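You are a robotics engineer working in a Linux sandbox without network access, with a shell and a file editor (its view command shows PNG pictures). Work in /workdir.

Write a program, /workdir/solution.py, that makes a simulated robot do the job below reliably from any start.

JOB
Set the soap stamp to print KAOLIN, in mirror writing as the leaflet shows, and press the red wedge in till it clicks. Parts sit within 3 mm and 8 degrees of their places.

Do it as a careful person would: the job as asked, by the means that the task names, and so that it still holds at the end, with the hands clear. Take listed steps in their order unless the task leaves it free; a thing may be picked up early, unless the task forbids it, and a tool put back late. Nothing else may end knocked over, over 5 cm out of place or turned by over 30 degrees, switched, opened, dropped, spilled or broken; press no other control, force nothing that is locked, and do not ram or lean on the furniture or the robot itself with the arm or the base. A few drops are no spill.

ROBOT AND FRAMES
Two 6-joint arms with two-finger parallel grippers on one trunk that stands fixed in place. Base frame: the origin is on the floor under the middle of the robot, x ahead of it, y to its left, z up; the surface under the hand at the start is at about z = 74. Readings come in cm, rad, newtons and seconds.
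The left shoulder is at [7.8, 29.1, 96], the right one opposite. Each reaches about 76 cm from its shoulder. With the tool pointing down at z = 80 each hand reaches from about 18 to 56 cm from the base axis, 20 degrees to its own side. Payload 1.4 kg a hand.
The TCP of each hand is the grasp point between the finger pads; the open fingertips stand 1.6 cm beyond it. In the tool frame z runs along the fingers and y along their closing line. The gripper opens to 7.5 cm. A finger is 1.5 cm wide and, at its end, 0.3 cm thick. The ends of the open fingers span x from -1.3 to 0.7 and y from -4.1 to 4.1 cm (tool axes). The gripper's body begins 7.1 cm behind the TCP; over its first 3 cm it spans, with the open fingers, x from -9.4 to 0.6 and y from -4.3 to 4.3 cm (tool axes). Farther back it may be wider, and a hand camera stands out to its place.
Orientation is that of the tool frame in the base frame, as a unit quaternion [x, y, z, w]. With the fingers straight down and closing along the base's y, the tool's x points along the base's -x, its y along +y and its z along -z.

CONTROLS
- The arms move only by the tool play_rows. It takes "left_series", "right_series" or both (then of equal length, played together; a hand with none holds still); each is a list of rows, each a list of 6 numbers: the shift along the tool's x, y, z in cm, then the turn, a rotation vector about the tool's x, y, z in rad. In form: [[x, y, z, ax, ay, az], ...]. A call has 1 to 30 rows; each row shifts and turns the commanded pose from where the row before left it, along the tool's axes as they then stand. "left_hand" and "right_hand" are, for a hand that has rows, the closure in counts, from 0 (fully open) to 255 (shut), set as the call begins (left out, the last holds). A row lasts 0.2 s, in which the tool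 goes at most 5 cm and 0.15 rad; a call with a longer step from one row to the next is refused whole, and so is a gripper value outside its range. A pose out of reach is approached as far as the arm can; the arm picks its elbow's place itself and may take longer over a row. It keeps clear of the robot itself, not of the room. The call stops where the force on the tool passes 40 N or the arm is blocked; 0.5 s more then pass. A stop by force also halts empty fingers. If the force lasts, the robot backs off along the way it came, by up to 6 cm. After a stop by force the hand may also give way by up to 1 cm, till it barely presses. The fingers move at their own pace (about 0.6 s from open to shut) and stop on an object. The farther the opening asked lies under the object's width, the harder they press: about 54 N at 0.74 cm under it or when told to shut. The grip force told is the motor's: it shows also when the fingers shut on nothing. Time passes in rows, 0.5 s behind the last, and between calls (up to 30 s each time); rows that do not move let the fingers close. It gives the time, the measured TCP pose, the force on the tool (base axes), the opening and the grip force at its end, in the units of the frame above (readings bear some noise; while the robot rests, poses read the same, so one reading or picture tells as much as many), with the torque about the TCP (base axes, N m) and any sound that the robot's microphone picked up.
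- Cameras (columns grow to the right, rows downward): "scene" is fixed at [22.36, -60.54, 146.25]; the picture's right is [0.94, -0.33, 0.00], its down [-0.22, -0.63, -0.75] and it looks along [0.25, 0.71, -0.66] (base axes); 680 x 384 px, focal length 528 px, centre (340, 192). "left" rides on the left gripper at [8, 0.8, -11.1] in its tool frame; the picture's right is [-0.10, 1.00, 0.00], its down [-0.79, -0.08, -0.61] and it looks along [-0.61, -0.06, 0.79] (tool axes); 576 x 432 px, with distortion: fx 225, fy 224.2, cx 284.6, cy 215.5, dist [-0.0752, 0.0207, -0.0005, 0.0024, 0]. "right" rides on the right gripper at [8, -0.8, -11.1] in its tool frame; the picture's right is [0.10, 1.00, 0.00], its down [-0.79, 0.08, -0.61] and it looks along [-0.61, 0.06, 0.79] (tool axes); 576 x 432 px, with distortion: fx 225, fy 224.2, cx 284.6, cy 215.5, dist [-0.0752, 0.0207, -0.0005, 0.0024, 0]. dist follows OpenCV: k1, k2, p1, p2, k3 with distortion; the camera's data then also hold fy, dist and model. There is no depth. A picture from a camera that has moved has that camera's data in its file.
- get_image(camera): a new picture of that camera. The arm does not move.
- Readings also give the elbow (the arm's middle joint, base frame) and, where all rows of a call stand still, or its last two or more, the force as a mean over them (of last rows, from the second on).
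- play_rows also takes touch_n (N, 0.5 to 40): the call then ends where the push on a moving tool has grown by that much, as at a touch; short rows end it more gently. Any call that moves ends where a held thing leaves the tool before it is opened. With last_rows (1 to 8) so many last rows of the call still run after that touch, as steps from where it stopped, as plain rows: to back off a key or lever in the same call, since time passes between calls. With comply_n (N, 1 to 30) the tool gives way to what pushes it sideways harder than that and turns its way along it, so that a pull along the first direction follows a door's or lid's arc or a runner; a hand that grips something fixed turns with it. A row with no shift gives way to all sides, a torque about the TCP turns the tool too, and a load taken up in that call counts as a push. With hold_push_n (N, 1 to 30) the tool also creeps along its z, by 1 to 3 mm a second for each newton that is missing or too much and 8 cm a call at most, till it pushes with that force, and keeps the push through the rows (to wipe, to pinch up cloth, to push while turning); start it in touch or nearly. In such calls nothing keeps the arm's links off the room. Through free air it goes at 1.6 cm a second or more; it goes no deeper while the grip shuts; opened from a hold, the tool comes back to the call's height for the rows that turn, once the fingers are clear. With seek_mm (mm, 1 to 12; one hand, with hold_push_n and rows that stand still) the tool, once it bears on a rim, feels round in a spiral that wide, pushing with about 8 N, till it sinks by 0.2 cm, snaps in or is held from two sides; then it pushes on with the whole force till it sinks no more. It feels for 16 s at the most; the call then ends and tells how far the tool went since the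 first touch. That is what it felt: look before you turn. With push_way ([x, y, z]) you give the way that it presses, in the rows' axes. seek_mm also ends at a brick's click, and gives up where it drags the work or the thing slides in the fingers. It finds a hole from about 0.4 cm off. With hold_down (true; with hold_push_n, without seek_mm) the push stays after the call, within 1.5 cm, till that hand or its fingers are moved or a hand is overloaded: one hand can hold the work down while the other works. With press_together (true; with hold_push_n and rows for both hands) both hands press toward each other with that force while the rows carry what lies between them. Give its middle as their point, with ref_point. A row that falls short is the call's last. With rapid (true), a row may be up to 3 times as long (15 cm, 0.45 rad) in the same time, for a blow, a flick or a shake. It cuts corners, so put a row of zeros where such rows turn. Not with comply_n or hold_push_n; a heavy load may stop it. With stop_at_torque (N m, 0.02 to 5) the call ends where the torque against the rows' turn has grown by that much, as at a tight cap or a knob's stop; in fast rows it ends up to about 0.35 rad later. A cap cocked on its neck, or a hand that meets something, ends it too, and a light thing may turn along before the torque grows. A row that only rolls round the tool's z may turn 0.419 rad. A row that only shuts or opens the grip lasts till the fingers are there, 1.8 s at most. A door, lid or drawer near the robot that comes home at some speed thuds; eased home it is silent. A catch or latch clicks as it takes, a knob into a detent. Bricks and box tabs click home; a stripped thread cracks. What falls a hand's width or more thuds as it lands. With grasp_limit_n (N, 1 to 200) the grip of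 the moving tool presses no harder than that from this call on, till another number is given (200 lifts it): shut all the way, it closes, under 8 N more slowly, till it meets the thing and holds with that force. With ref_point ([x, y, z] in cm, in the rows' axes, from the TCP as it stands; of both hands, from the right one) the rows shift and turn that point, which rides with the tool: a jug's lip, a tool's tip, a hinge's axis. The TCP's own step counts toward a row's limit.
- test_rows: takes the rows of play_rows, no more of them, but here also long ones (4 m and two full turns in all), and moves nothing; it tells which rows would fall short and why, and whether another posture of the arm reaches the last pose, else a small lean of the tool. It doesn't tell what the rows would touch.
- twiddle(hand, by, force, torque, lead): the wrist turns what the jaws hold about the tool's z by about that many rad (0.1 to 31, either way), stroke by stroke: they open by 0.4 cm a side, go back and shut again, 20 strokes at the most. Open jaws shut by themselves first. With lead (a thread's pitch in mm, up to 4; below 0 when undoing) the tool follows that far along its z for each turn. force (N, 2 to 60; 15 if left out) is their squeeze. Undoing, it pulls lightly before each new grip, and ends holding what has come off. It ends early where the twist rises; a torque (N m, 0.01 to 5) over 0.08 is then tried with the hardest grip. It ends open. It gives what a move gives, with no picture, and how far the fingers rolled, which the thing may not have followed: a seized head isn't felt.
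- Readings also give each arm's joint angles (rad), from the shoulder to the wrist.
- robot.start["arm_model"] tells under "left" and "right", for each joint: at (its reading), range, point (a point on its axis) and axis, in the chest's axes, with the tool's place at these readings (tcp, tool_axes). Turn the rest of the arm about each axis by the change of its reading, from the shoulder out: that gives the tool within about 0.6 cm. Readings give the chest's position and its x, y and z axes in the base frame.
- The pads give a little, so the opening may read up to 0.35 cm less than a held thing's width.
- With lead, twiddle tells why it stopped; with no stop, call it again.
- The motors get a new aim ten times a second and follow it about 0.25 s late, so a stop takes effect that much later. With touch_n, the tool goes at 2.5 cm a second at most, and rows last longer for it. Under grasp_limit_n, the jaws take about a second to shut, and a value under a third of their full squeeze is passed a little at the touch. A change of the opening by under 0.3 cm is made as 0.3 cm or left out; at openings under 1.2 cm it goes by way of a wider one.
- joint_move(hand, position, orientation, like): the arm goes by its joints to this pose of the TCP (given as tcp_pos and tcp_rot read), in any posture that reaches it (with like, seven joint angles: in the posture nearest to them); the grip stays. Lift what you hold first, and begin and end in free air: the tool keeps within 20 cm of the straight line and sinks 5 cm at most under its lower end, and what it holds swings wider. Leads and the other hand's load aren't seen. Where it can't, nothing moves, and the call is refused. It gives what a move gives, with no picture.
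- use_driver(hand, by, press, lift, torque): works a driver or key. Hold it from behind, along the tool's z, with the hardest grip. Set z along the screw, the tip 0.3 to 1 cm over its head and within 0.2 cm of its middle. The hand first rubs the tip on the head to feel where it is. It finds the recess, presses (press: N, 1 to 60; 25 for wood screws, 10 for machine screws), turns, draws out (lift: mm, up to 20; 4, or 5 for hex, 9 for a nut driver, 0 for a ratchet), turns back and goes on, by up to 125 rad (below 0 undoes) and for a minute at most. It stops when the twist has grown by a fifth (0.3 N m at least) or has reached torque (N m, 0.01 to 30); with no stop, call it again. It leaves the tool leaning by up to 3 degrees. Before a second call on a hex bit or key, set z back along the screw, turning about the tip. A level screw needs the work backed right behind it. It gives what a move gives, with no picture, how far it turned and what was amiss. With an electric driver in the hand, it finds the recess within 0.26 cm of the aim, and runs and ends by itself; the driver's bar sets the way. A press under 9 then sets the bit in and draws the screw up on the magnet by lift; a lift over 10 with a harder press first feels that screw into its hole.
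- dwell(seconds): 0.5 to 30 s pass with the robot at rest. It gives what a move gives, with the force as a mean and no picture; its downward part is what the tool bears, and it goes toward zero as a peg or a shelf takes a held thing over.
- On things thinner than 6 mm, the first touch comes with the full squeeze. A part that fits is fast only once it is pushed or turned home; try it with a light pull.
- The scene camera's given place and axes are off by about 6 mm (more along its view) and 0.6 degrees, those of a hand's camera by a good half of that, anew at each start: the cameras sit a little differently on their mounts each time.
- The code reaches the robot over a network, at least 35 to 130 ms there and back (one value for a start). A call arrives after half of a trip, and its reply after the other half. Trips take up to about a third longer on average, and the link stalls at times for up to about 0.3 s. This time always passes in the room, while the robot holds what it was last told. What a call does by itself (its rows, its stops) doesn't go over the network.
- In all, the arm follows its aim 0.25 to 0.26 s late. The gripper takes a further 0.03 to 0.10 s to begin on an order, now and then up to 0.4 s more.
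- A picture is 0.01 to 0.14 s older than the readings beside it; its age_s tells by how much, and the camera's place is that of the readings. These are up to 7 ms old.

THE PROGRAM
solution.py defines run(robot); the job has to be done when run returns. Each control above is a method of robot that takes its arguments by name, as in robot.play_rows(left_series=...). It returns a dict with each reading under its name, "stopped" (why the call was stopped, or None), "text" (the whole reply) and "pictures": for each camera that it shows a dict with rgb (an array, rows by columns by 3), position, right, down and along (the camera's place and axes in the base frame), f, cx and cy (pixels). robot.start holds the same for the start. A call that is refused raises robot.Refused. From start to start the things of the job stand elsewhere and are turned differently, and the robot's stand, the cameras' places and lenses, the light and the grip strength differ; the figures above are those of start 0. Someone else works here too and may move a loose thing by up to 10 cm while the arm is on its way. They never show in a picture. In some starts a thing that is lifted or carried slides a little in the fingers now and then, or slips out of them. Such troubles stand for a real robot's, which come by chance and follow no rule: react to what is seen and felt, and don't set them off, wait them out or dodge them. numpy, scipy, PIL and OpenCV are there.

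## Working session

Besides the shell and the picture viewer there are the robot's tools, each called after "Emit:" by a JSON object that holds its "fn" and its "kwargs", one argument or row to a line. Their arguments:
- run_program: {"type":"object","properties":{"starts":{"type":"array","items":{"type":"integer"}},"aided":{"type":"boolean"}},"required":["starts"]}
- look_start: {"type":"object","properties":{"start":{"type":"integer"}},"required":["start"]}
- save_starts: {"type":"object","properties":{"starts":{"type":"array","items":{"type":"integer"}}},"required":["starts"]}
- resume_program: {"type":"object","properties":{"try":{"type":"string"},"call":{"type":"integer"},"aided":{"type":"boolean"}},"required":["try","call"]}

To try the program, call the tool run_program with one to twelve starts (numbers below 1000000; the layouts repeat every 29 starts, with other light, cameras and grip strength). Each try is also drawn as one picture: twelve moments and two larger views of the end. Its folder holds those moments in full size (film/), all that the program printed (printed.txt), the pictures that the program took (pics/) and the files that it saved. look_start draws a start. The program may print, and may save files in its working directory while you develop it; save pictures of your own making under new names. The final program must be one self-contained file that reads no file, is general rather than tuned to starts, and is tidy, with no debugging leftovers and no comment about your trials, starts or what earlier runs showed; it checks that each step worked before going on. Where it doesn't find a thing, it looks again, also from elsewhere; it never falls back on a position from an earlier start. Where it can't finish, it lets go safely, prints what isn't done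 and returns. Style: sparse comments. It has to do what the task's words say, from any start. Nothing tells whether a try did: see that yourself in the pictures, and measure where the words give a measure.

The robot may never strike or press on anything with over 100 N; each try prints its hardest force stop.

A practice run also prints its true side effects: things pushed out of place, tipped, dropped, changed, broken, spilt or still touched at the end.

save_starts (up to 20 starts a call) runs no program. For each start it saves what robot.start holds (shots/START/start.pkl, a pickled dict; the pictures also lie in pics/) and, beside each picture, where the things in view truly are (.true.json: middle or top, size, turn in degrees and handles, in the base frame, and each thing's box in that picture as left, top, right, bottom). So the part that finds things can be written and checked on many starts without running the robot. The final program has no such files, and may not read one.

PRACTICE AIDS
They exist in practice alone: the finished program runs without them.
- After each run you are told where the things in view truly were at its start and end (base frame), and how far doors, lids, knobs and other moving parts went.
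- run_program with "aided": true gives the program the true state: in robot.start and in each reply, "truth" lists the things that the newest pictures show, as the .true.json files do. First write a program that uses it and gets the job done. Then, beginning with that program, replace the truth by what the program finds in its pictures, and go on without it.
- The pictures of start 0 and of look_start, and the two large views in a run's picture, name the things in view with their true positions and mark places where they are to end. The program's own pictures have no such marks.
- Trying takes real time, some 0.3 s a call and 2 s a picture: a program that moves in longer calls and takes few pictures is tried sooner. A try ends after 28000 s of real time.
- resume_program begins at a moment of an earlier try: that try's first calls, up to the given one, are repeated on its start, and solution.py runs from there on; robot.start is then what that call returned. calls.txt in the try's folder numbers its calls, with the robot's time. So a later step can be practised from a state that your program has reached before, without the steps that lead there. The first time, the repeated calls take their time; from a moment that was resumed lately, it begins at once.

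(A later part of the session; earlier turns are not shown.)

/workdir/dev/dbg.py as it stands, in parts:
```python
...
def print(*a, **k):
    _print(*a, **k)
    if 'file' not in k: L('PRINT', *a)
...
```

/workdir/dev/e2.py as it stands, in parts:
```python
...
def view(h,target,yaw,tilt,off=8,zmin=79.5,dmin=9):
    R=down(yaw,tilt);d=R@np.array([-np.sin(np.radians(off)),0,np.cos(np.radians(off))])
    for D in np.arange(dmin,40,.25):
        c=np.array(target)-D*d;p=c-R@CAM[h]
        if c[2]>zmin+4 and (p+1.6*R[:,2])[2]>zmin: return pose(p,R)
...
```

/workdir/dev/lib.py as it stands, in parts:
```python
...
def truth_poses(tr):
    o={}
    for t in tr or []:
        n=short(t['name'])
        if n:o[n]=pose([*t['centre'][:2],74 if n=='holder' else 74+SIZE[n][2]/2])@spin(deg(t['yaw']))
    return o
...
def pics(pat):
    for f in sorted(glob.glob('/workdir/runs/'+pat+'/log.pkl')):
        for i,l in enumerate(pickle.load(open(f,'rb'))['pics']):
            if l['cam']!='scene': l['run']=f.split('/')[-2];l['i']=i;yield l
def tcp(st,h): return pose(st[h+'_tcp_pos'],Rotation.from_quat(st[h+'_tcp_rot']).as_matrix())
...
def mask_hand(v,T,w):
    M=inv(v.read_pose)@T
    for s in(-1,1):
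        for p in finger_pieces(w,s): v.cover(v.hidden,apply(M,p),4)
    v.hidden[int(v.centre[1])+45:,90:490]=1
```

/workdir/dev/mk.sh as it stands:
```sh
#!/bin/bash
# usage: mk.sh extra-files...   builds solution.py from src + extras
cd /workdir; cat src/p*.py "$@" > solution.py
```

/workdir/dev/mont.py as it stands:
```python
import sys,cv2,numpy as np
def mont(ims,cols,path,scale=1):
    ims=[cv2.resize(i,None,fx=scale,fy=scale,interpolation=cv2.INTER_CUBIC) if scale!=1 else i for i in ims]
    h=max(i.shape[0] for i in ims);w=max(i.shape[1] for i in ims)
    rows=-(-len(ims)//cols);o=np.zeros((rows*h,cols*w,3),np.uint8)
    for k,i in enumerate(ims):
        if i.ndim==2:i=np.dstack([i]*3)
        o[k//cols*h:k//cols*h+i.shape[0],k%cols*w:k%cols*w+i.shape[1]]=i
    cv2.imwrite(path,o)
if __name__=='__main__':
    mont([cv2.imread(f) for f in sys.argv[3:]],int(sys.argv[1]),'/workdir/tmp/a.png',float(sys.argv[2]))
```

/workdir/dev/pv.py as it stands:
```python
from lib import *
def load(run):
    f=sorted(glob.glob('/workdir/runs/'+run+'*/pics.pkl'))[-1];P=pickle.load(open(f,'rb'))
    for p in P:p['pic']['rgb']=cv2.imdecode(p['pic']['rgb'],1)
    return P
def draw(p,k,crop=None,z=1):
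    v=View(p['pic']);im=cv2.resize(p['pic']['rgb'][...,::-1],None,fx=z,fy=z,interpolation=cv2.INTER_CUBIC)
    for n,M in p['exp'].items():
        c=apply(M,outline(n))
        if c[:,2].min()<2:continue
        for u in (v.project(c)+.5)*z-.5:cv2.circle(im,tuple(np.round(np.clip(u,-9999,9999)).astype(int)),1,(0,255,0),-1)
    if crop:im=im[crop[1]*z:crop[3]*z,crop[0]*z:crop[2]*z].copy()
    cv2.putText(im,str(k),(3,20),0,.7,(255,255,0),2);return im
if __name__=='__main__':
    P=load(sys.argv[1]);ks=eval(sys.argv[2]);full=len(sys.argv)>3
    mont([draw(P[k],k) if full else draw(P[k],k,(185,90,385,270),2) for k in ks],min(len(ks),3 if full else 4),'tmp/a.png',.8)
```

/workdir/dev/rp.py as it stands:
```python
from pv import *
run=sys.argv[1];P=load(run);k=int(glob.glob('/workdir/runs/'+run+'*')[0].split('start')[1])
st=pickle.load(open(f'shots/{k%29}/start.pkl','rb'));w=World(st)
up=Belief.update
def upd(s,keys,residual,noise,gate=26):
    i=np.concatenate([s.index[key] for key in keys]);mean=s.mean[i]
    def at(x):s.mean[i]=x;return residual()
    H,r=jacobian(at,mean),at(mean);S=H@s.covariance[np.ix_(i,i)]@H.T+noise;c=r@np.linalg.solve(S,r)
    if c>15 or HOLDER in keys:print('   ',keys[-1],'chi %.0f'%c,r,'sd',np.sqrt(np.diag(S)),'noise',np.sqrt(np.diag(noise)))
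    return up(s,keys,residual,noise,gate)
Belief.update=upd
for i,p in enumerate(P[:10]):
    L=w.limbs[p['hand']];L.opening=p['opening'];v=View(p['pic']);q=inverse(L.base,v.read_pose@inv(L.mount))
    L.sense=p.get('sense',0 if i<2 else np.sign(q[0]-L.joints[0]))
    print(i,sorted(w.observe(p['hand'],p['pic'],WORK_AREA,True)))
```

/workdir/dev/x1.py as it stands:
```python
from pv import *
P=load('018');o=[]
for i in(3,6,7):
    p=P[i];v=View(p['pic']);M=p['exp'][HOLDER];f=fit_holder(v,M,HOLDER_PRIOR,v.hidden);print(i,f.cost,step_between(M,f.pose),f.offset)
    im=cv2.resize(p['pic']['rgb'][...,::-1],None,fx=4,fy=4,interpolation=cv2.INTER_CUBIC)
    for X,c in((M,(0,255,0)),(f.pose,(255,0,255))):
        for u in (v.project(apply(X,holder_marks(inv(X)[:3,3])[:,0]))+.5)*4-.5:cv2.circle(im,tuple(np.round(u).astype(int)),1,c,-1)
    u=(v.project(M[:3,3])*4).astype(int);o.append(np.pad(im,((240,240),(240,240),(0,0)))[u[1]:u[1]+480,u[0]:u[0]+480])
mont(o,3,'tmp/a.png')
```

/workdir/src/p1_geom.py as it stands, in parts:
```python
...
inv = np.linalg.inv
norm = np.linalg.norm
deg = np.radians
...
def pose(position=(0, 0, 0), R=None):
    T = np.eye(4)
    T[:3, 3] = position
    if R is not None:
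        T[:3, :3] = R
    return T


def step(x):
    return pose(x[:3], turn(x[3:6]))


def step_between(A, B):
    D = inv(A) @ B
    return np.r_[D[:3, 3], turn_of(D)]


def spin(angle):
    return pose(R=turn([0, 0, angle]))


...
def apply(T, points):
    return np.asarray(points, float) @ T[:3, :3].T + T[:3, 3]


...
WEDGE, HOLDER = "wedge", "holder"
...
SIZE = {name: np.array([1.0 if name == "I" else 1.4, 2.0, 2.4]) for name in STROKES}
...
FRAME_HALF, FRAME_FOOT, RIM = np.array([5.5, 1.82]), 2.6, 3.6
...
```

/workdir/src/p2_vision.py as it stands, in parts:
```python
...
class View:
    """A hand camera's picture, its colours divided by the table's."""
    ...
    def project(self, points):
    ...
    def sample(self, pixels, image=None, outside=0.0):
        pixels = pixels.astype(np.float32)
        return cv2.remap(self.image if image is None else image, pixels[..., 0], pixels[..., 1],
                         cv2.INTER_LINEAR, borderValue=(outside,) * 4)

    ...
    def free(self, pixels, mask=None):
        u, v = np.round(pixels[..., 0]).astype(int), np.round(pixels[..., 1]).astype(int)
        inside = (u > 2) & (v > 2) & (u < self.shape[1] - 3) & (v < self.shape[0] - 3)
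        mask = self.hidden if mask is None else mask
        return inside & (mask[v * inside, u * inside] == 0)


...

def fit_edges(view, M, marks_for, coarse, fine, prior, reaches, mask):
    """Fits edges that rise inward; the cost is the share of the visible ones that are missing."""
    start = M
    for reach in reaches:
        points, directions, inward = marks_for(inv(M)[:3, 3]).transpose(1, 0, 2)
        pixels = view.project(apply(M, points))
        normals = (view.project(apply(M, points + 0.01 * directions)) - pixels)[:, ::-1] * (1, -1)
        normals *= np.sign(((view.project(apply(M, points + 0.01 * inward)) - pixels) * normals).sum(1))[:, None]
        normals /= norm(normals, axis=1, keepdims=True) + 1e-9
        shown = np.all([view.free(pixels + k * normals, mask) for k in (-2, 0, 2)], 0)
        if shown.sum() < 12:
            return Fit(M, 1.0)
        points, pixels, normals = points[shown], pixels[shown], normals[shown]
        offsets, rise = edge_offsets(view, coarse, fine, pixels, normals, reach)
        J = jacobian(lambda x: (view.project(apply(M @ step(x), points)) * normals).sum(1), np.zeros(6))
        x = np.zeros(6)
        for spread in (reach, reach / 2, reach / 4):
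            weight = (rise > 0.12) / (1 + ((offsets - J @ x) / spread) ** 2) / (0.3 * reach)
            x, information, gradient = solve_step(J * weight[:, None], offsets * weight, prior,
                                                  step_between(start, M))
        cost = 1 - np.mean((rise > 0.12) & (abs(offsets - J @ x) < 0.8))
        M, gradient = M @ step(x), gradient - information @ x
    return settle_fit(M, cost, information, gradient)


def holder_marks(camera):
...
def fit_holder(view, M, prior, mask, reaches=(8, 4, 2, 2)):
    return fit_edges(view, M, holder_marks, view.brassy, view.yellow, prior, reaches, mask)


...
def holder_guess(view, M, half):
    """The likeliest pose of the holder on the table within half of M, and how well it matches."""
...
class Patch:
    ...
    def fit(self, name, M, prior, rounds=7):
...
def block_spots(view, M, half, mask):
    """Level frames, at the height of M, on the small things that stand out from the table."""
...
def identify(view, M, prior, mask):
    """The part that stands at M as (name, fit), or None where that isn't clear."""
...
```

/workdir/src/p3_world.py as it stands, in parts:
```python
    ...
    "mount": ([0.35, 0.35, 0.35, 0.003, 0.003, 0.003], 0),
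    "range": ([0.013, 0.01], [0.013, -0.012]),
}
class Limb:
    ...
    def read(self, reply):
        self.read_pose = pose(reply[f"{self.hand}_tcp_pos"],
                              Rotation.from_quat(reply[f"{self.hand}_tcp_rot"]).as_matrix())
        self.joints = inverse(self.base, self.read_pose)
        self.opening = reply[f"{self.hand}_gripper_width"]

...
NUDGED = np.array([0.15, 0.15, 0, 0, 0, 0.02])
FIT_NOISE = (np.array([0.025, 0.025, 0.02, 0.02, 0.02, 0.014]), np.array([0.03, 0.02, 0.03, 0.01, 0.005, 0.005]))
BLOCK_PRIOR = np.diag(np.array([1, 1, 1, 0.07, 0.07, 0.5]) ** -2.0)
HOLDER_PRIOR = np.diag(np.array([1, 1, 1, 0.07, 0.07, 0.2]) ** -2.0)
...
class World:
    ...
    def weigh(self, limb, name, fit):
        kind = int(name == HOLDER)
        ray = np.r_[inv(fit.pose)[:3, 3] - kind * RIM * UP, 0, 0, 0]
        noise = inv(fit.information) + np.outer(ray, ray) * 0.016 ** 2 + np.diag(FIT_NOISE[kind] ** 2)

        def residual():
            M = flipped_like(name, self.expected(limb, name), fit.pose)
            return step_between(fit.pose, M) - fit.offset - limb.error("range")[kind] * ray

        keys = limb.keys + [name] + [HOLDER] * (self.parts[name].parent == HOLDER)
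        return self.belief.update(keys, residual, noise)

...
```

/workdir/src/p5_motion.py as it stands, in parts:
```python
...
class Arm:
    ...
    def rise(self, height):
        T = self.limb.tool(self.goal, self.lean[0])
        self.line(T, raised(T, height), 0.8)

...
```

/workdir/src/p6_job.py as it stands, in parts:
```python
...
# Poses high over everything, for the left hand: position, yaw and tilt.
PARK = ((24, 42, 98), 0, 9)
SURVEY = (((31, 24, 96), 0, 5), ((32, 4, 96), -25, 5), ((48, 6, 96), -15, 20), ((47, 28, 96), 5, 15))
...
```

```bash
cd /workdir; cat dev/lib.py; ls runs | tail -5; ls runs/018*; cat runs/018*/log.txt | head -40; cat > dev/x2.py <<'E'
from pv import *
P=load('018');o=[]
for i in(3,6,7):
    p=P[i];v=View(p['pic']);M=p['exp'][HOLDER]
    u=(v.project(M[:3,3])).astype(int)
    for im in (p['pic']['rgb'][...,::-1], np.dstack([np.clip(v.brassy*300+30,0,255)]*3).astype(np.uint8), np.dstack([np.clip(v.yellow*300+30,0,255)]*3).astype(np.uint8)):
        c=np.pad(im,((60,60),(60,60),(0,0)))[u[1]:u[1]+120,u[0]:u[0]+120]
        o.append(cv2.resize(c,None,fx=3,fy=3,interpolation=cv2.INTER_CUBIC))
mont(o,3,'tmp/a.png')
E
python3 dev/x2.py
```

```text
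import glob,pickle,sys,time,json
sys.path.insert(0,'/workdir/dev')
from mont import mont
for _f in sorted(glob.glob('/workdir/src/p*.py')): exec(compile(open(_f).read(),_f,'exec'))
np.set_printoptions(precision=3,suppress=True,linewidth=170)
def short(n): return 'wedge' if 'wedge' in n else 'holder' if n=='stamp holder' else n.split()[1].upper() if n.startswith('letter') else None
def truth_poses(tr):
    o={}
    for t in tr or []:
        n=short(t['name'])
        if n:o[n]=pose([*t['centre'][:2],74 if n=='holder' else 74+SIZE[n][2]/2])@spin(deg(t['yaw']))
    return o
def show(im): return np.clip(im*np.array([185,155,110.]),0,255).astype(np.uint8)[...,::-1]
def pics(pat):
    for f in sorted(glob.glob('/workdir/runs/'+pat+'/log.pkl')):
        for i,l in enumerate(pickle.load(open(f,'rb'))['pics']):
            if l['cam']!='scene': l['run']=f.split('/')[-2];l['i']=i;yield l
def tcp(st,h): return pose(st[h+'_tcp_pos'],Rotation.from_quat(st[h+'_tcp_rot']).as_matrix())
def starts():
    for k in range(29): yield k,pickle.load(open(f'/workdir/shots/{k}/start.pkl','rb'))
def mask_hand(v,T,w):
    M=inv(v.read_pose)@T
    for s in(-1,1):
        for p in finger_pieces(w,s): v.cover(v.hidden,apply(M,p),4)
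    v.hidden[int(v.centre[1])+45:,90:490]=1
014_start23
015_start23
016_start15
017_start15
018_start0
calls.txt
film
film.png
log.txt
pics
pics.pkl
printed.txt
solution.py
    0   pic 0 l KNTh h:0.00 
    6   pic 1 r Kh h:0.06 
   15   pic 2 l AITh h:0.01 
   19   pic 3 l AILNThw h:0.04! h:0.04 
   22   pic 4 l ELOw  
   26   pic 5 l ALNT  
   34   pic 6 r KL h:0.01! h:0.01! h:0.09! 
   37   pic 7 r IKLw h:0.06! 
   40   pic 8 r AELNOTw  
   44   pic 9 r EILw  
   48 PLAN N call 22 straight left tilt 10 merit 7.2 at [46.88 13.83] q [-0.37  0.85  1.46  0.63 -0.08 -0.48]
   50 PRINT Trying again: no clear way
   50 PLAN N call 23 straight left tilt 10 merit 7.2 at [46.88 13.83] q [-0.37  0.85  1.46  0.63 -0.08 -0.48]
   51 PRINT Trying again: no clear way
   51 PLAN N call 24 straight left tilt 20 merit 7.4 at [46.78 13.82] q [-0.4   0.73  1.7   0.35 -0.16 -0.49]
   52 PRINT Trying again: no clear way
   52 PLAN N call 25 straight left tilt 20 merit 7.1 at [46.78 13.82] q [-0.4   0.73  1.7   0.35 -0.16 -0.49]
   53 PRINT Trying again: no clear way
   53 PLAN N call 26 straight left tilt 0 merit 8.2 at [46.95 13.84] q [-0.34  1.01  1.18  0.92 -0.   -0.46]
   54 PRINT Trying again: no clear way
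   54 PLAN N call 27 straight left tilt 0 merit 8.1 at [46.95 13.84] q [-0.34  1.01  1.18  0.92 -0.   -0.46]
   56 PRINT Trying again: no clear way
   56 PLAN N call 28 straight left tilt 10 merit 6.8 at [46.88 13.83] q [-0.37  0.85  1.46  0.63 -0.08 -0.48]
   57 PRINT Trying again: no clear way
   57 PLAN N call 29 straight left tilt 10 merit 10.8 at [46.88 13.83] q [-0.37  0.85  1.46  0.63 -0.08 -0.48]
   58 PRINT Trying again: no clear way
   58 PLAN N call 30 straight left tilt 10 merit 8.6 at [46.88 13.83] q [-0.37  0.85  1.46  0.63 -0.08 -0.48]
   59 PRINT Trying again: no clear way
   59 PLAN N call 31 straight left tilt 20 merit 10.1 at [46.78 13.82] q [-0.4   0.73  1.7   0.35 -0.16 -0.49]
   60 PRINT Trying again: no clear way
   60 PRINT not set N
   60 PRINT Traceback (most recent call last):
  File "solution.py", line 1778, in run
    _run(Spy(robot))
    ~~~~^^^^^^^^^^^^
  File "solution.py", line 1703, in run
    Job(robot).run()
    ~~~~~~~~~~~~~~^^
  File "solution.py", line 1699, in run
    self.park()
```

View /workdir/tmp/a.png

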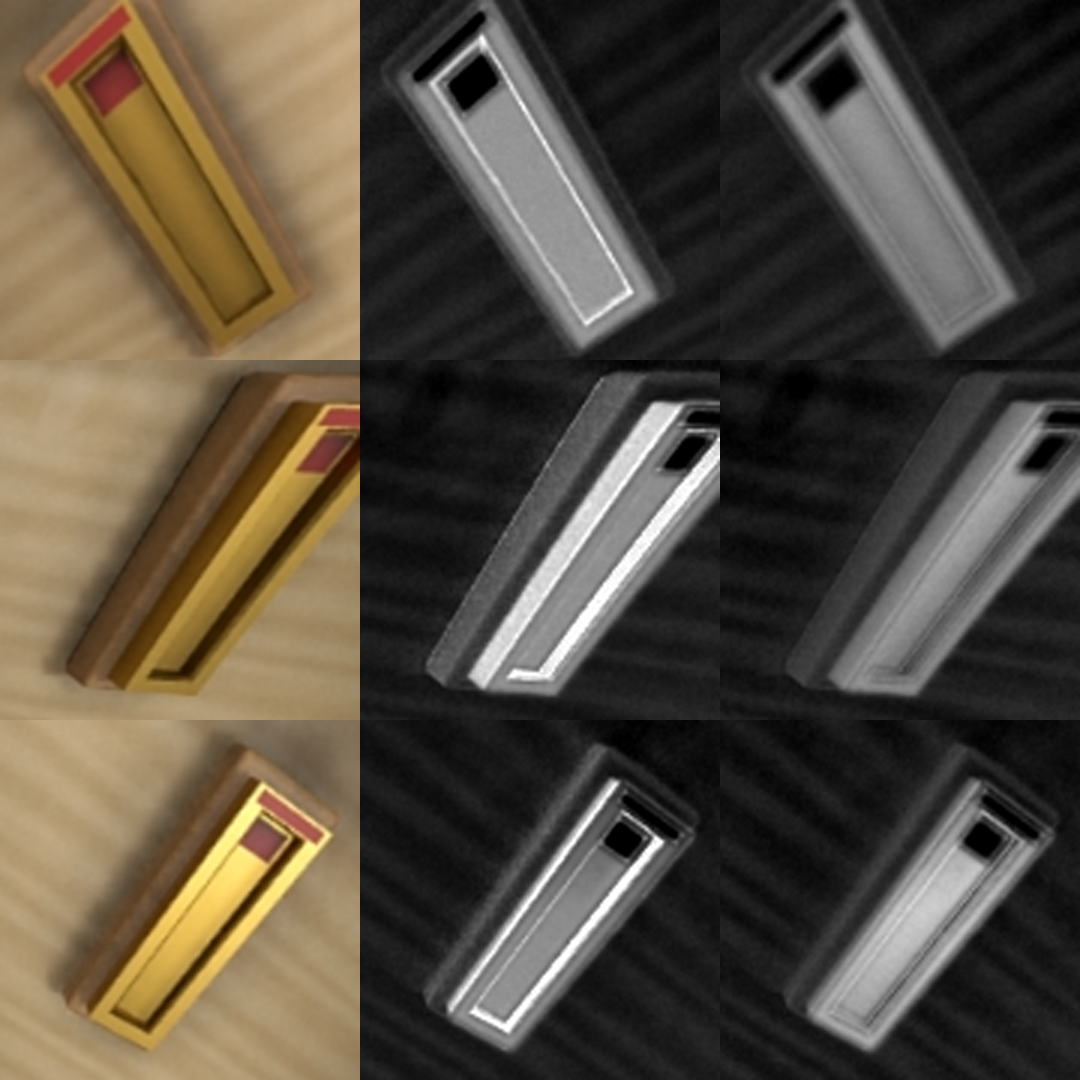

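```bash
cd /workdir; python3 - <<'E'
import re
s=open('src/p2_vision.py').read()
s=s.replace("return fit_edges(view, M, holder_marks, view.brassy, view.yellow, prior, reaches, mask)","return fit_edges(view, M, holder_marks, np.minimum(view.brassy, 0.38), view.yellow, prior, reaches, mask)")
open('src/p2_vision.py','w').write(s)
s=open('src/p6_job.py').read()
s=s.replace("PARK = ((24, 42, 98), 0, 9)","PARK = ((28, 42, 98), 0, 9)")
open('src/p6_job.py','w').write(s)
E
python3 dev/x1.py; python3 dev/rp.py 018; cat dev/t7.py | head -40
```

```text
3 0.01869158878504673 [ 0.248 -0.115  0.635 -0.033 -0.072 -0.008] [ 0.029  0.011  0.04   0.005 -0.008 -0.001]
6 0.026548672566371723 [ 0.287  0.515  0.889 -0.097 -0.043  0.025] [ 0.01   0.011  0.015 -0.001 -0.002  0.002]
7 0.0 [ 0.351  0.363  1.209 -0.059 -0.085  0.021] [ 0.022 -0.016  0.026 -0.009 -0.006  0.002]
    holder chi 3 [ 0.023 -0.33  -0.304 -0.112  0.042  0.003] sd [3.254 3.25  0.824 0.093 0.036 0.303] noise [0.147 0.3   0.543 0.089 0.025 0.009]
0 ['N', 'T', 'holder']
    holder chi 1 [-0.973  0.626 -0.094 -0.01   0.03   0.025] sd [1.499 1.4   0.872 0.047 0.033 0.058] noise [0.208 0.281 0.534 0.039 0.021 0.01 ]
1 ['K', 'holder']
    holder chi 15 [ 0.159  0.243  0.029 -0.063  0.021  0.02 ] sd [0.371 0.446 0.632 0.031 0.028 0.017] noise [0.133 0.313 0.495 0.028 0.025 0.015]
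2 ['A', 'I', 'T', 'holder']
    holder chi 25 [-0.377 -0.252 -0.248  0.024  0.081 -0.004] sd [0.391 0.335 0.557 0.051 0.031 0.01 ] noise [0.138 0.14  0.474 0.05  0.029 0.007]
3 ['A', 'I', 'L', 'N', 'T', 'holder', 'wedge']
4 ['E', 'L', 'O', 'wedge']
5 ['A', 'L', 'N', 'T']
    holder chi 50 [-0.467 -0.203  0.021  0.088  0.047 -0.044] sd [0.451 0.585 0.672 0.019 0.018 0.015] noise [0.166 0.432 0.501 0.016 0.014 0.012]
    holder chi 41 [-0.467 -0.203  0.021  0.088  0.047 -0.044] sd [0.637 0.737 0.674 0.019 0.018 0.062] noise [0.166 0.432 0.501 0.016 0.014 0.012]
    holder chi 41 [-0.47  -0.213  0.012  0.087  0.047 -0.044] sd [0.637 0.737 0.672 0.019 0.018 0.062] noise [0.167 0.432 0.5   0.016 0.014 0.012]
6 ['K', 'L']
    holder chi 29 [-0.101 -0.124 -0.704  0.064  0.088 -0.019] sd [0.549 0.593 0.558 0.047 0.021 0.061] noise [0.151 0.253 0.47  0.046 0.019 0.009]
    holder chi 28 [-0.101 -0.124 -0.704  0.064  0.088 -0.019] sd [0.709 0.744 0.56  0.047 0.021 0.086] noise [0.151 0.253 0.47  0.046 0.019 0.009]
    holder chi 31 [-0.112 -0.083 -0.678  0.073  0.091 -0.02 ] sd [0.709 0.742 0.561 0.047 0.022 0.086] noise [0.152 0.249 0.471 0.046 0.02  0.009]
    holder chi 32 [-0.011  0.233 -0.666  0.073  0.095 -0.002] sd [3.016 3.028 0.646 0.049 0.024 0.3  ] noise [0.152 0.249 0.471 0.046 0.02  0.009]
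7 ['I', 'K', 'L', 'wedge']
    wedge chi 20 [-0.587  0.294  1.156 -0.053  0.085  0.054] sd [0.295 0.297 0.542 0.028 0.035 0.027] noise [0.148 0.111 0.498 0.026 0.034 0.023]
8 ['E', 'L', 'N', 'O', 'T', 'wedge']
9 ['E', 'L', 'wedge']
from lib import *
prior=np.diag(1/np.array([1,1,1,.07,.07,.2])**2)
o=[];out=[]
for l in list(pics('005*'))+list(pics('009*')):
    tp=truth_poses(l['truth'])
    v=View(l['pic']);h=l['cam'];mask_hand(v,tcp(l['state'],h),l['state'][h+'_gripper_width'])
    C=inv(v.read_pose);t=time.time()
    G,sc=holder_guess(v,C@pose((45,0,74)),(25,35));t1=time.time()-t
    f=fit_holder(v,G,prior,v.hidden);t2=time.time()-t-t1
    d=step_between(C@tp[HOLDER],f.pose) if HOLDER in tp else np.full(6,99.)
    good=norm(d[:2])<3.5 and abs(d[5])<.2
    out.append((l['run'],l['i'],sc,f.cost,good,HOLDER in tp,norm(f.pose[:3,3])))
    if (good!=(sc>.45 and f.cost<.4)) and (sc>.3):
        print(l['run'],l['i'],'%.2f %.2f'%(sc,f.cost),d,'%.2f %.2f'%(t1,t2))
        im=l['pic']['rgb'][...,::-1].copy()
        for u in v.project(apply(f.pose,holder_marks(inv(f.pose)[:3,3])[:,0])): cv2.circle(im,tuple(np.round(u).astype(int)),1,(0,255,0),-1)
        cv2.putText(im,'%.2f %.2f %d'%(sc,f.cost,good),(3,22),0,.8,(255,255,255),2);o.append(im)
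a=np.array([x[2:] for x in out],float);g=a[:,2]>0
print(len(a),g.sum(),a[:,3].sum());print('good score',np.sort(a[g,0])[::6],'\ncost',np.sort(a[g,1])[::6],'\nbad score',np.sort(a[~g,0])[::-1][:12],'\ncost',np.sort(a[~g,1])[:12])
mont(o[:16],4,'tmp/a.png',.65)
```

```bash
cd /workdir; cat > dev/x3.py <<'E'
from pv import *
from scipy.optimize import least_squares
run=sys.argv[1];P=load(run)
TP={}
for p in P[:10]:
    for n,t in p['truth'].items(): TP[n]=pose([*t['centre'][:2],74 if n=='holder' else 74+SIZE[n][2]/2])@spin(deg(t['yaw']))
for i,p in enumerate(P[:10]):
    v=View(p['pic']);C=p['camera'];fits={}
    mask_hand(v,v.read_pose@inv(p['lens']),7.5)
    for n,M in TP.items():
        E=inv(C)@M
        if E[2,3]<5 or norm(E[:3,3])>50 or not v.free(v.project(E[None,:3,3]))[0]:continue
        if n==HOLDER:
            g,s=holder_guess(v,E,(3,3));f=fit_holder(v,g,HOLDER_PRIOR,v.hidden)
            if f.cost<.3:fits[n]=f
        else:
            r=identify(v,E,BLOCK_PRIOR,v.hidden)
            if r and r[0]==n:fits[n]=r[1]
    if len(fits)<3:continue
    def res(x):
        X=inv(v.read_pose@step(x));o=[x[:3]/1.0,x[3:]/.1]
        for n,f in fits.items():
            c=(0,0,RIM if n==HOLDER else 1)
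            a=apply(X@TP[n],c);b=apply(f.pose,c);o+=[(a[:2]/a[2]-b[:2]/b[2])*225/.7,[(norm(a)/norm(b)-1)/.025]]
        return np.concatenate(o)
    r=least_squares(res,np.zeros(6));X=v.read_pose@step(r.x)
    print(i,p['hand'],list(fits),'true-read',r.x,'ekf-true',step_between(X,C),'cost %.1f'%r.cost)
    if HOLDER in fits:print('    holder fit err',step_between(inv(X)@TP[HOLDER],fits[HOLDER].pose),np.sqrt(np.diag(inv(fits[HOLDER].information))))
E
python3 dev/x3.py 018
```

```text
0 left ['holder', 'N', 'T'] true-read [-0.134 -0.129  0.071  0.01   0.012  0.045] ekf-true [ 0.125  0.367  0.047  0.018 -0.003 -0.046] cost 0.6
    holder fit err [ 0.144 -0.064  0.355  0.011 -0.025  0.001] [0.095 0.262 0.15  0.088 0.024 0.007]
1 right ['holder', 'I', 'K', 'wedge', 'T'] true-read [ 0.736 -0.134 -0.257 -0.012 -0.015 -0.002] ekf-true [-0.568  0.24   0.247  0.011  0.02  -0.012] cost 1.3
    holder fit err [ 0.276  0.369  0.646  0.013 -0.019  0.01 ] [0.1   0.168 0.173 0.038 0.019 0.008]
2 left ['holder', 'I', 'L', 'A', 'K', 'T'] true-read [ 0.265  0.652 -0.253  0.036 -0.012  0.032] ekf-true [ 0.245 -0.429 -0.172  0.002  0.002 -0.008] cost 1.7
    holder fit err [ 0.216 -0.242  0.661  0.055 -0.028 -0.006] [0.092 0.158 0.159 0.026 0.025 0.014]
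3 left ['holder', 'N', 'I', 'L', 'A', 'K', 'wedge', 'T', 'E'] true-read [ 0.786 -0.193  0.011  0.02  -0.006  0.047] ekf-true [ 0.055  0.349 -0.2    0.014 -0.002 -0.011] cost 2.1
    holder fit err [ 0.216 -0.123  0.323 -0.029 -0.06  -0.002] [0.106 0.124 0.173 0.048 0.029 0.004]
4 left ['I', 'L', 'O', 'wedge', 'E'] true-read [ 0.665  0.201 -0.003  0.038 -0.021  0.04 ] ekf-true [-0.016 -0.183 -0.245  0.006  0.     0.001] cost 1.1
5 left ['N', 'L', 'O', 'A', 'T'] true-read [ 0.421  0.632  0.192  0.044 -0.027  0.036] ekf-true [ 0.116 -0.575 -0.44  -0.001  0.004 -0.008] cost 1.3
6 right ['holder', 'L', 'K'] true-read [ 0.248  0.278 -0.345  0.003 -0.     0.008] ekf-true [ 0.173 -0.229 -0.169 -0.    -0.001 -0.002] cost 1.3
    holder fit err [ 0.403  0.651  0.988 -0.099 -0.047  0.041] [0.063 0.13  0.124 0.012 0.013 0.011]
7 right ['holder', 'I', 'L', 'K', 'wedge'] true-read [ 0.946  0.102 -0.41   0.    -0.021 -0.009] ekf-true [-0.325 -0.136 -0.13   0.001  0.012  0.006] cost 2.4
    holder fit err [ 0.45   0.344  1.07  -0.049 -0.082  0.029] [0.089 0.172 0.149 0.042 0.019 0.008]
8 right ['N', 'I', 'L', 'O', 'A', 'wedge', 'T', 'E'] true-read [ 0.654 -0.121 -0.473 -0.002 -0.006  0.001] ekf-true [ 0.162  0.144 -0.211  0.007  0.003 -0.005] cost 1.6
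9 right ['I', 'L', 'O', 'wedge', 'E'] true-read [ 0.76  -0.02  -0.477 -0.004 -0.008  0.001] ekf-true [-0.037  0.109 -0.134  0.005  0.003 -0.004] cost 1.0
```

```bash
cd /workdir; cat >> dev/x3.py <<'E'
    if HOLDER in fits and i in eval(sys.argv[2]):
        z=6;M=inv(X)@TP[HOLDER]
        im=cv2.resize(p['pic']['rgb'][...,::-1],None,fx=z,fy=z,interpolation=cv2.INTER_CUBIC)
        for Y,c in((M,(0,255,0)),(fits[HOLDER].pose,(255,0,255))):
            for u in (v.project(apply(Y,holder_marks(inv(Y)[:3,3])[:,0]))+.5)*z-.5:cv2.circle(im,tuple(np.round(u).astype(int)),1,c,-1)
        u=(v.project(apply(M,(0,0,3)))*z).astype(int);globals().setdefault('O',[]).append(np.pad(im,((380,380),(380,380),(0,0)))[u[1]:u[1]+760,u[0]+60:u[0]+700])
mont(O,3,'tmp/a.png')
E
python3 dev/x3.py 018 '(6,7)' >/dev/null
```

```text
(no output)
```

View /workdir/tmp/a.png

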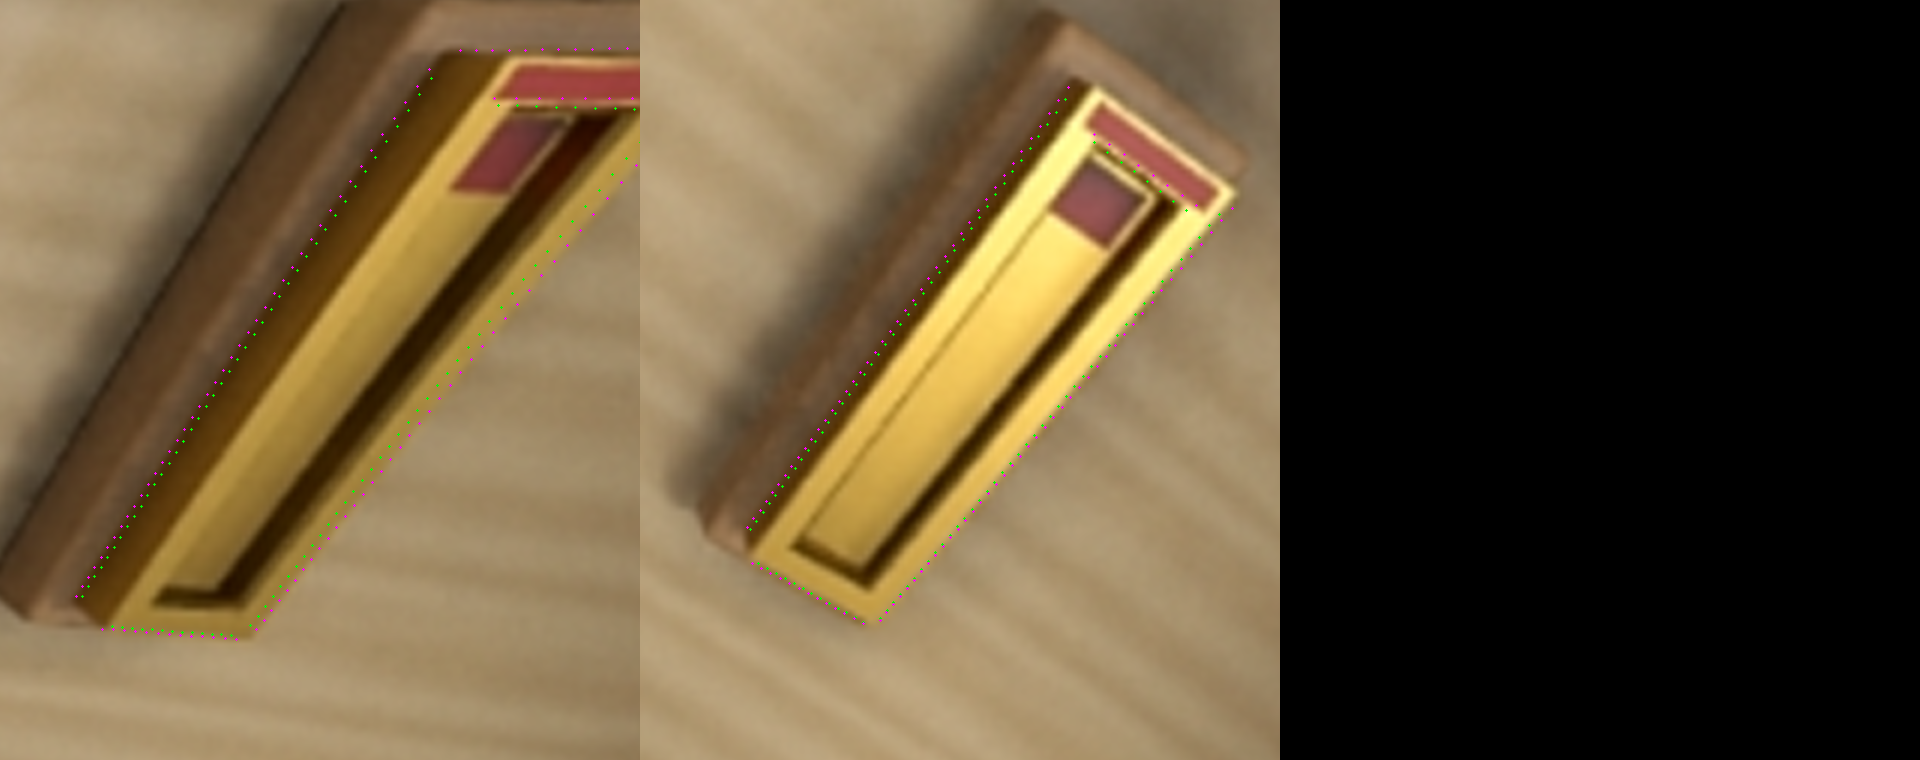

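```bash
cd /workdir; cat > dev/x4.py <<'E'
from pv import *
from scipy.optimize import least_squares
import os
if not os.path.exists('tmp/hset.pkl'):
    S=[];TPs={}
    items=[]
    for l in list(pics('005*'))+list(pics('009*')):
        for n,M in truth_poses(l['truth']).items():TPs.setdefault(l['run'],{})[n]=M
        items.append((l['run'],l['pic'],tcp(l['state'],l['cam']),l['state'][l['cam']+'_gripper_width']))
    for p in load('018')[:10]:
        for n,t in p['truth'].items(): TPs.setdefault('018',{})[n]=pose([*t['centre'][:2],74 if n=='holder' else 74+SIZE[n][2]/2])@spin(deg(t['yaw']))
        items.append(('018',p['pic'],View(p['pic']).read_pose@inv(p['lens']),7.5))
    for run,pic,T,w in items:
        TP=TPs[run];v=View(pic);mask_hand(v,T,w);C=v.read_pose;fits={}
        if HOLDER not in TP:continue
        E=inv(C)@TP[HOLDER]
        if E[2,3]<5 or norm(E[:3,3])>45:continue
        g,s=holder_guess(v,E,(4,4));f=fit_holder(v,g,HOLDER_PRIOR,v.hidden)
        if f.cost>.3 or s<.5:continue
        for sp in block_spots(v,inv(C)@pose((48,8,75.2)),(29,42),v.hidden):
            if norm(sp[:3,3])>42:continue
            r=identify(v,sp,BLOCK_PRIOR,v.hidden)
            if r and r[0] in TP and norm((C@r[1].pose-TP[r[0]])[:2,3])<3.5:fits[r[0]]=r[1]
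        if len(fits)<3:continue
        fits[HOLDER]=f
        def res(x):
            X=inv(v.read_pose@step(x));o=[x[:3]/1.0,x[3:]/.1]
            for n,f in fits.items():
                c=(0,0,RIM if n==HOLDER else 1)
                a=apply(X@TP[n],c);b=apply(f.pose,c);o+=[(a[:2]/a[2]-b[:2]/b[2])*225/.7,[(norm(a)/norm(b)-1)/(.025 if n!=HOLDER else 1)]]
            return np.concatenate(o)
        r=least_squares(res,np.zeros(6))
        if r.cost<8:S.append((run,pic,v.hidden,inv(C@step(r.x))@TP[HOLDER],g))
    pickle.dump(S,open('tmp/hset.pkl','wb'))
S=pickle.load(open('tmp/hset.pkl','rb'));print(len(S))
def offs(mode):
    def edge_offsets(view, coarse, fine, pixels, normals, reach):
        s = np.arange(-reach - 2, reach + 2.1, 0.5)
        along = (normals[:, ::-1] * (1, -1))[:, None]
        def prof(image,s):
            grid = pixels[:, None] + s[..., None] * normals[:, None]
            return sum(view.sample(grid + k * along, image) for k in (-1, 0, 1)) / 3
        c=prof(coarse,s[None]);rise = c[:, 6:-2] - c[:, 2:-6]
        k = (rise * np.exp(-0.5 * (s[4:-4] / reach) ** 2)).argmax(1);at=s[4:-4][k]
        for it in range(mode):
            window=prof(fine,at[:,None]+np.arange(-2,2.1,.5))
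            share = np.clip((window - window[:, :1]) / np.maximum(window[:, -1:] - window[:, :1], 1e-3), 0, 1)
            at=at+2.25-.5*share.sum(1)
        return at,rise[np.arange(len(k)),k]
    return edge_offsets
def report(tag,fit):
    E=[];chi=[]
    for run,pic,hid,M,g in S:
        v=View(pic);f=fit(v,g,hid);P=pose((0,0,3.3));d=step_between(M@P,f.pose@step(f.offset)@P)
        E.append(np.r_[1-norm((f.pose@P)[:3,3])/norm((M@P)[:3,3]),d[3:],f.cost])
    E=np.array(E);print(tag,'med',np.median(E,0),'p80',np.percentile(abs(E-np.median(E,0)),80,axis=0),'max',abs(E).max(0))
for clip in(.38,.45,.55,2):
  for mode in(1,2,3):
    edge_offsets=offs(mode)
    report((clip,mode),lambda v,g,h:fit_edges(v,g,holder_marks,np.minimum(v.brassy,clip),v.yellow,HOLDER_PRIOR,(8,4,2,2),h))
E
time python3 dev/x4.py
```

```text
31
(0.38, 1) med [ 0.031  0.001 -0.016  0.002  0.019] p80 [0.014 0.045 0.049 0.017 0.071] max [0.1   0.071 0.129 0.035 0.247]
(0.38, 2) med [ 0.031  0.001 -0.016  0.002  0.019] p80 [0.014 0.045 0.049 0.017 0.071] max [0.1   0.071 0.129 0.035 0.247]
(0.38, 3) med [ 0.031  0.001 -0.016  0.002  0.019] p80 [0.014 0.045 0.049 0.017 0.071] max [0.1   0.071 0.129 0.035 0.247]
(0.45, 1) med [ 0.026  0.008 -0.006  0.002  0.019] p80 [0.014 0.046 0.037 0.016 0.076] max [0.099 0.068 0.13  0.034 0.247]
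(0.45, 2) med [ 0.026  0.008 -0.006  0.002  0.019] p80 [0.014 0.046 0.037 0.016 0.076] max [0.099 0.068 0.13  0.034 0.247]
(0.45, 3) med [ 0.026  0.008 -0.006  0.002  0.019] p80 [0.014 0.046 0.037 0.016 0.076] max [0.099 0.068 0.13  0.034 0.247]
(0.55, 1) med [ 0.024  0.007 -0.004  0.002  0.025] p80 [0.014 0.044 0.036 0.014 0.059] max [0.097 0.063 0.132 0.032 0.244]
(0.55, 2) med [ 0.024  0.007 -0.004  0.002  0.025] p80 [0.014 0.044 0.036 0.014 0.059] max [0.097 0.063 0.132 0.032 0.244]
(0.55, 3) med [ 0.024  0.007 -0.004  0.002  0.025] p80 [0.014 0.044 0.036 0.014 0.059] max [0.097 0.063 0.132 0.032 0.244]
(2, 1) med [ 0.02   0.007 -0.01   0.002  0.037] p80 [0.019 0.055 0.042 0.019 0.075] max [0.202 0.555 0.147 0.07  0.244]
(2, 2) med [ 0.02   0.007 -0.01   0.002  0.037] p80 [0.019 0.055 0.042 0.019 0.075] max [0.202 0.555 0.147 0.07  0.244]
(2, 3) med [ 0.02   0.007 -0.01   0.002  0.037] p80 [0.019 0.055 0.042 0.019 0.075] max [0.202 0.555 0.147 0.07  0.244]
real	1m10.853s
user	1m54.486s
sys	0m0.317s
```

```bash
cd /workdir; sed -i 's/    edge_offsets=offs(mode)/    fit_edges.__globals__["edge_offsets"]=offs(mode)/; s/for clip in(.38,.45,.55,2)/for clip in(.38,.45,.55)/' dev/x4.py; time python3 dev/x4.py
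```

```text
31
(0.38, 1) med [ 0.031  0.001 -0.016  0.002  0.019] p80 [0.014 0.045 0.049 0.017 0.071] max [0.1   0.071 0.129 0.035 0.247]
(0.38, 2) med [ 0.028  0.01  -0.014  0.002  0.019] p80 [0.012 0.038 0.039 0.017 0.077] max [0.098 0.068 0.11  0.032 0.247]
(0.38, 3) med [ 0.024  0.014 -0.014  0.002  0.021] p80 [0.014 0.034 0.032 0.016 0.075] max [0.096 0.067 0.101 0.029 0.244]
(0.45, 1) med [ 0.026  0.008 -0.006  0.002  0.019] p80 [0.014 0.046 0.037 0.016 0.076] max [0.099 0.068 0.13  0.034 0.247]
(0.45, 2) med [ 0.026  0.011 -0.011  0.002  0.018] p80 [0.014 0.038 0.038 0.018 0.082] max [0.097 0.068 0.106 0.032 0.244]
(0.45, 3) med [ 0.023  0.013 -0.006  0.001  0.018] p80 [0.015 0.037 0.036 0.018 0.076] max [0.096 0.069 0.098 0.03  0.244]
(0.55, 1) med [ 0.024  0.007 -0.004  0.002  0.025] p80 [0.014 0.044 0.036 0.014 0.059] max [0.097 0.063 0.132 0.032 0.244]
(0.55, 2) med [ 0.024  0.009 -0.008  0.001  0.019] p80 [0.017 0.036 0.033 0.014 0.077] max [0.096 0.065 0.106 0.028 0.244]
(0.55, 3) med [ 0.022  0.013 -0.009  0.001  0.019] p80 [0.015 0.036 0.031 0.015 0.071] max [0.096 0.069 0.102 0.027 0.244]
real	0m2.945s
user	0m3.065s
sys	0m0.056s
```

```bash
cd /workdir; python3 - <<'E'
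s=open('src/p2_vision.py').read()
a=s.index('def edge_offsets');b=s.index('def fit_edges')
s=s[:a]+'''def edge_offsets(view, coarse, fine, pixels, normals, reach):
    """Where along each normal the picture rises, and by how much."""
    def profiles(image, s):
        grid, along = pixels[:, None] + s[..., None] * normals[:, None], (normals[:, ::-1] * (1, -1))[:, None]
        return sum(view.sample(grid + k * along, image) for k in (-1, 0, 1)) / 3

    s = np.arange(-reach, reach + 0.1, 0.5)[None]
    rise = profiles(coarse, s + 1) - profiles(coarse, s - 1)
    k = (rise * np.exp(-0.5 * (s / reach) ** 2)).argmax(1)
    offsets = s[0, k]
    for _ in range(3):
        window = profiles(fine, offsets[:, None] + np.arange(-2, 2.1, 0.5))
        share = np.clip((window - window[:, :1]) / np.maximum(window[:, -1:] - window[:, :1], 1e-3), 0, 1)
        offsets = offsets + 2.25 - 0.5 * share.sum(1)
    return offsets, rise[np.arange(len(k)), k]


'''+s[b:]
s=s.replace("np.minimum(view.brassy, 0.38)","np.minimum(view.brassy, 0.45)")
open('src/p2_vision.py','w').write(s)
s=open('src/p3_world.py').read()
s=s.replace("noise = inv(fit.information) + np.outer","noise = inv(fit.information) * (1 + 3 * kind) + np.outer")
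s=s.replace("np.array([0.03, 0.02, 0.03, 0.01, 0.005, 0.005])","np.array([0.03, 0.02, 0.03, 0.02, 0.015, 0.008])")
s=s.replace('"range": ([0.013, 0.01], [0.013, -0.012])','"range": ([0.013, 0.01], [0.013, -0.012])')
open('src/p3_world.py','w').write(s)
E
python3 dev/rp.py 018; dev/mk.sh dev/dbg.py
```

```text
    holder chi 0 [ 0.04  -0.328 -0.121 -0.109  0.022  0.002] sd [3.259 3.284 0.864 0.184 0.06  0.303] noise [0.218 0.558 0.603 0.182 0.054 0.017]
0 ['N', 'T', 'holder']
    holder chi 2 [-0.225  0.631 -0.049 -0.052  0.023  0.035] sd [1.527 1.431 0.939 0.079 0.05  0.061] noise [0.269 0.425 0.616 0.074 0.043 0.021]
1 ['K', 'holder']
    holder chi 5 [ 0.212  0.083 -0.058 -0.054  0.029  0.02 ] sd [0.416 0.542 0.703 0.057 0.052 0.031] noise [0.207 0.429 0.573 0.055 0.051 0.029]
2 ['A', 'I', 'T', 'holder']
    holder chi 1 [-0.125 -0.267  0.012 -0.026  0.052 -0.004] sd [0.451 0.373 0.64  0.078 0.073 0.015] noise [0.239 0.205 0.564 0.078 0.072 0.011]
3 ['A', 'I', 'K', 'L', 'N', 'T', 'holder', 'wedge']
4 ['E', 'L', 'O', 'wedge']
5 ['A', 'L', 'N', 'T']
    holder chi 15 [-0.499 -0.104 -0.318  0.086  0.058 -0.046] sd [0.457 0.634 0.686 0.033 0.032 0.025] noise [0.192 0.486 0.537 0.032 0.03  0.022]
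6 ['K', 'L', 'holder']
    holder chi 3 [ 0.188 -0.139 -0.089 -0.022  0.048 -0.004] sd [0.345 0.484 0.613 0.074 0.051 0.026] noise [0.218 0.398 0.551 0.074 0.051 0.024]
7 ['I', 'K', 'L', 'holder', 'wedge']
    wedge chi 22 [-0.659  0.394  1.149 -0.055  0.08   0.058] sd [0.29  0.284 0.54  0.027 0.035 0.026] noise [0.148 0.11  0.498 0.026 0.034 0.023]
8 ['E', 'L', 'N', 'O', 'T', 'wedge']
9 ['E', 'I', 'L', 'wedge']
```

Emit:
{"fn": "run_program", "kwargs": {
  "starts": [0],
  "aided": true
}}

```text
start 0: the program ran to its end; ended at 705 s after 329 calls; force stops 0; side effects: st wedge is still touched; picture: runs/019_start0/film.png
truly, at the start (base frame, cm): stamp holder middle [28.2, 5.8, 75.8], turned -178.0 degrees; letter n block middle [47.7, 13.8, 75.2], turned -176.0 degrees; letter i block middle [42.6, -1.1, 75.2], turned 41.0 degrees; letter l block middle [48.8, -2.5, 75.2], turned -149.0 degrees; letter o block middle [61.5, 3.4, 75.2], turned -46.0 degrees; letter a block middle [48.0, 24.5, 75.2], turned 64.0 degrees; letter k block middle [38.5, -9.1, 75.2], turned -153.0 degrees; lock wedge middle [49.0, -11.5, 75.0], turned -163.0 degrees; letter t block middle [43.3, 15.0, 75.2], turned -90.0 degrees; letter e block middle [49.8, -8.0, 75.2], turned -90.0 degrees; battery pack middle [47.3, 33.0, 76.2], turned -90.0 degrees; mould tube middle [53.3, -26.0, 80.0], turned -90.0 degrees; kaolin dose jar middle [56.3, 31.5, 76.7], turned -90.0 degrees; clamp knob middle [47.3, 40.5, 75.0], turned -90.0 degrees; stand post middle [47.3, 47.5, 82.8], turned -90.0 degrees; silicone end plug middle [47.8, -35.0, 75.0], turned -90.0 degrees
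truly, at the end (base frame, cm): stamp holder middle [28.2, 5.8, 75.8], turned -178.0 degrees; letter n block middle [32.3, 6.0, 77.9], turned -178.0 degrees; letter i block middle [31.1, 5.9, 77.9], turned -178.0 degrees; letter l block middle [29.9, 5.8, 77.9], turned -177.0 degrees; letter o block middle [28.5, 5.8, 77.9], turned 3.0 degrees; letter a block middle [27.1, 5.7, 77.9], turned -177.0 degrees; letter k block middle [25.6, 5.7, 77.9], turned -178.0 degrees; lock wedge middle [24.0, 5.4, 79.2], turned -178.0 degrees; letter t block middle [43.3, 15.0, 75.2], turned -90.0 degrees; stand post middle [47.3, 47.5, 82.8], turned -90.0 degrees; clamp knob middle [47.3, 40.5, 75.0], turned -90.0 degrees; battery pack middle [47.3, 33.0, 76.2], turned -90.0 degrees; letter e block middle [49.8, -8.0, 75.2], turned -90.0 degrees; holder arm middle [55.3, 43.3, 74.7], turned -180.0 degrees; kaolin dose jar middle [56.3, 31.5, 76.7], turned -90.0 degrees; blender stand base middle [56.8, 64.8, 75.4], turned -90.0 degrees
Trying again: the N isn't where it was
Trying again: the I doesn't show between the fingers
Trying again: the I doesn't show between the fingers
Trying again: the I doesn't show between the fingers
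not seen in holder I
Trying again: the O doesn't show between the fingers
Trying again: no clear way
Trying again: the K doesn't show between the fingers
Trying again: the wedge isn't where it was
Trying again: the wedge isn't where it was
Trying again: no clear way
Trying again: no clear way
Trying again: no clear way
Trying again: no clear way
Trying again: no clear way
Trying again: no clear way
not set wedge
Traceback (most recent call last):
  File "solution.py", line 1781, in run
    _run(Spy(robot))
    ~~~~^^^^^^^^^^^^
  File "solution.py", line 1706, in run
    Job(robot).run()
    ~~~~~~~~~~~~~~^^
  File "solution.py", line 1701, in run
    self.recover()
    ~~~~~~~~~~~~^^
  File "solution.py", line 1679, in recover
    self.set_down(arm, name, grip)
    ~~~~~~~~~~~~~^^^^^^^^^^^^^^^^^
  File "solution.py", line 1568, in set_down
    self.arrive(arm, raised(target(), LOOK_RISE))
    ~~~~~~~~~~~^^^^^^^^^^^^^^^^^^^^^^^^^^^^^^^^^^
  File "solution.py", line 1457, in arrive
    self.travel(arm, raised(T, 1.5))
    ~~~~~~~~~~~^^^^^^^^^^^^^^^^^^^^^
  File "solution.py", line 1453, in travel
    raise Setback("no clear way")
<run_path>.Setback: no clear way

calls 329 pics 91 time 705.0 cpu 23
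```

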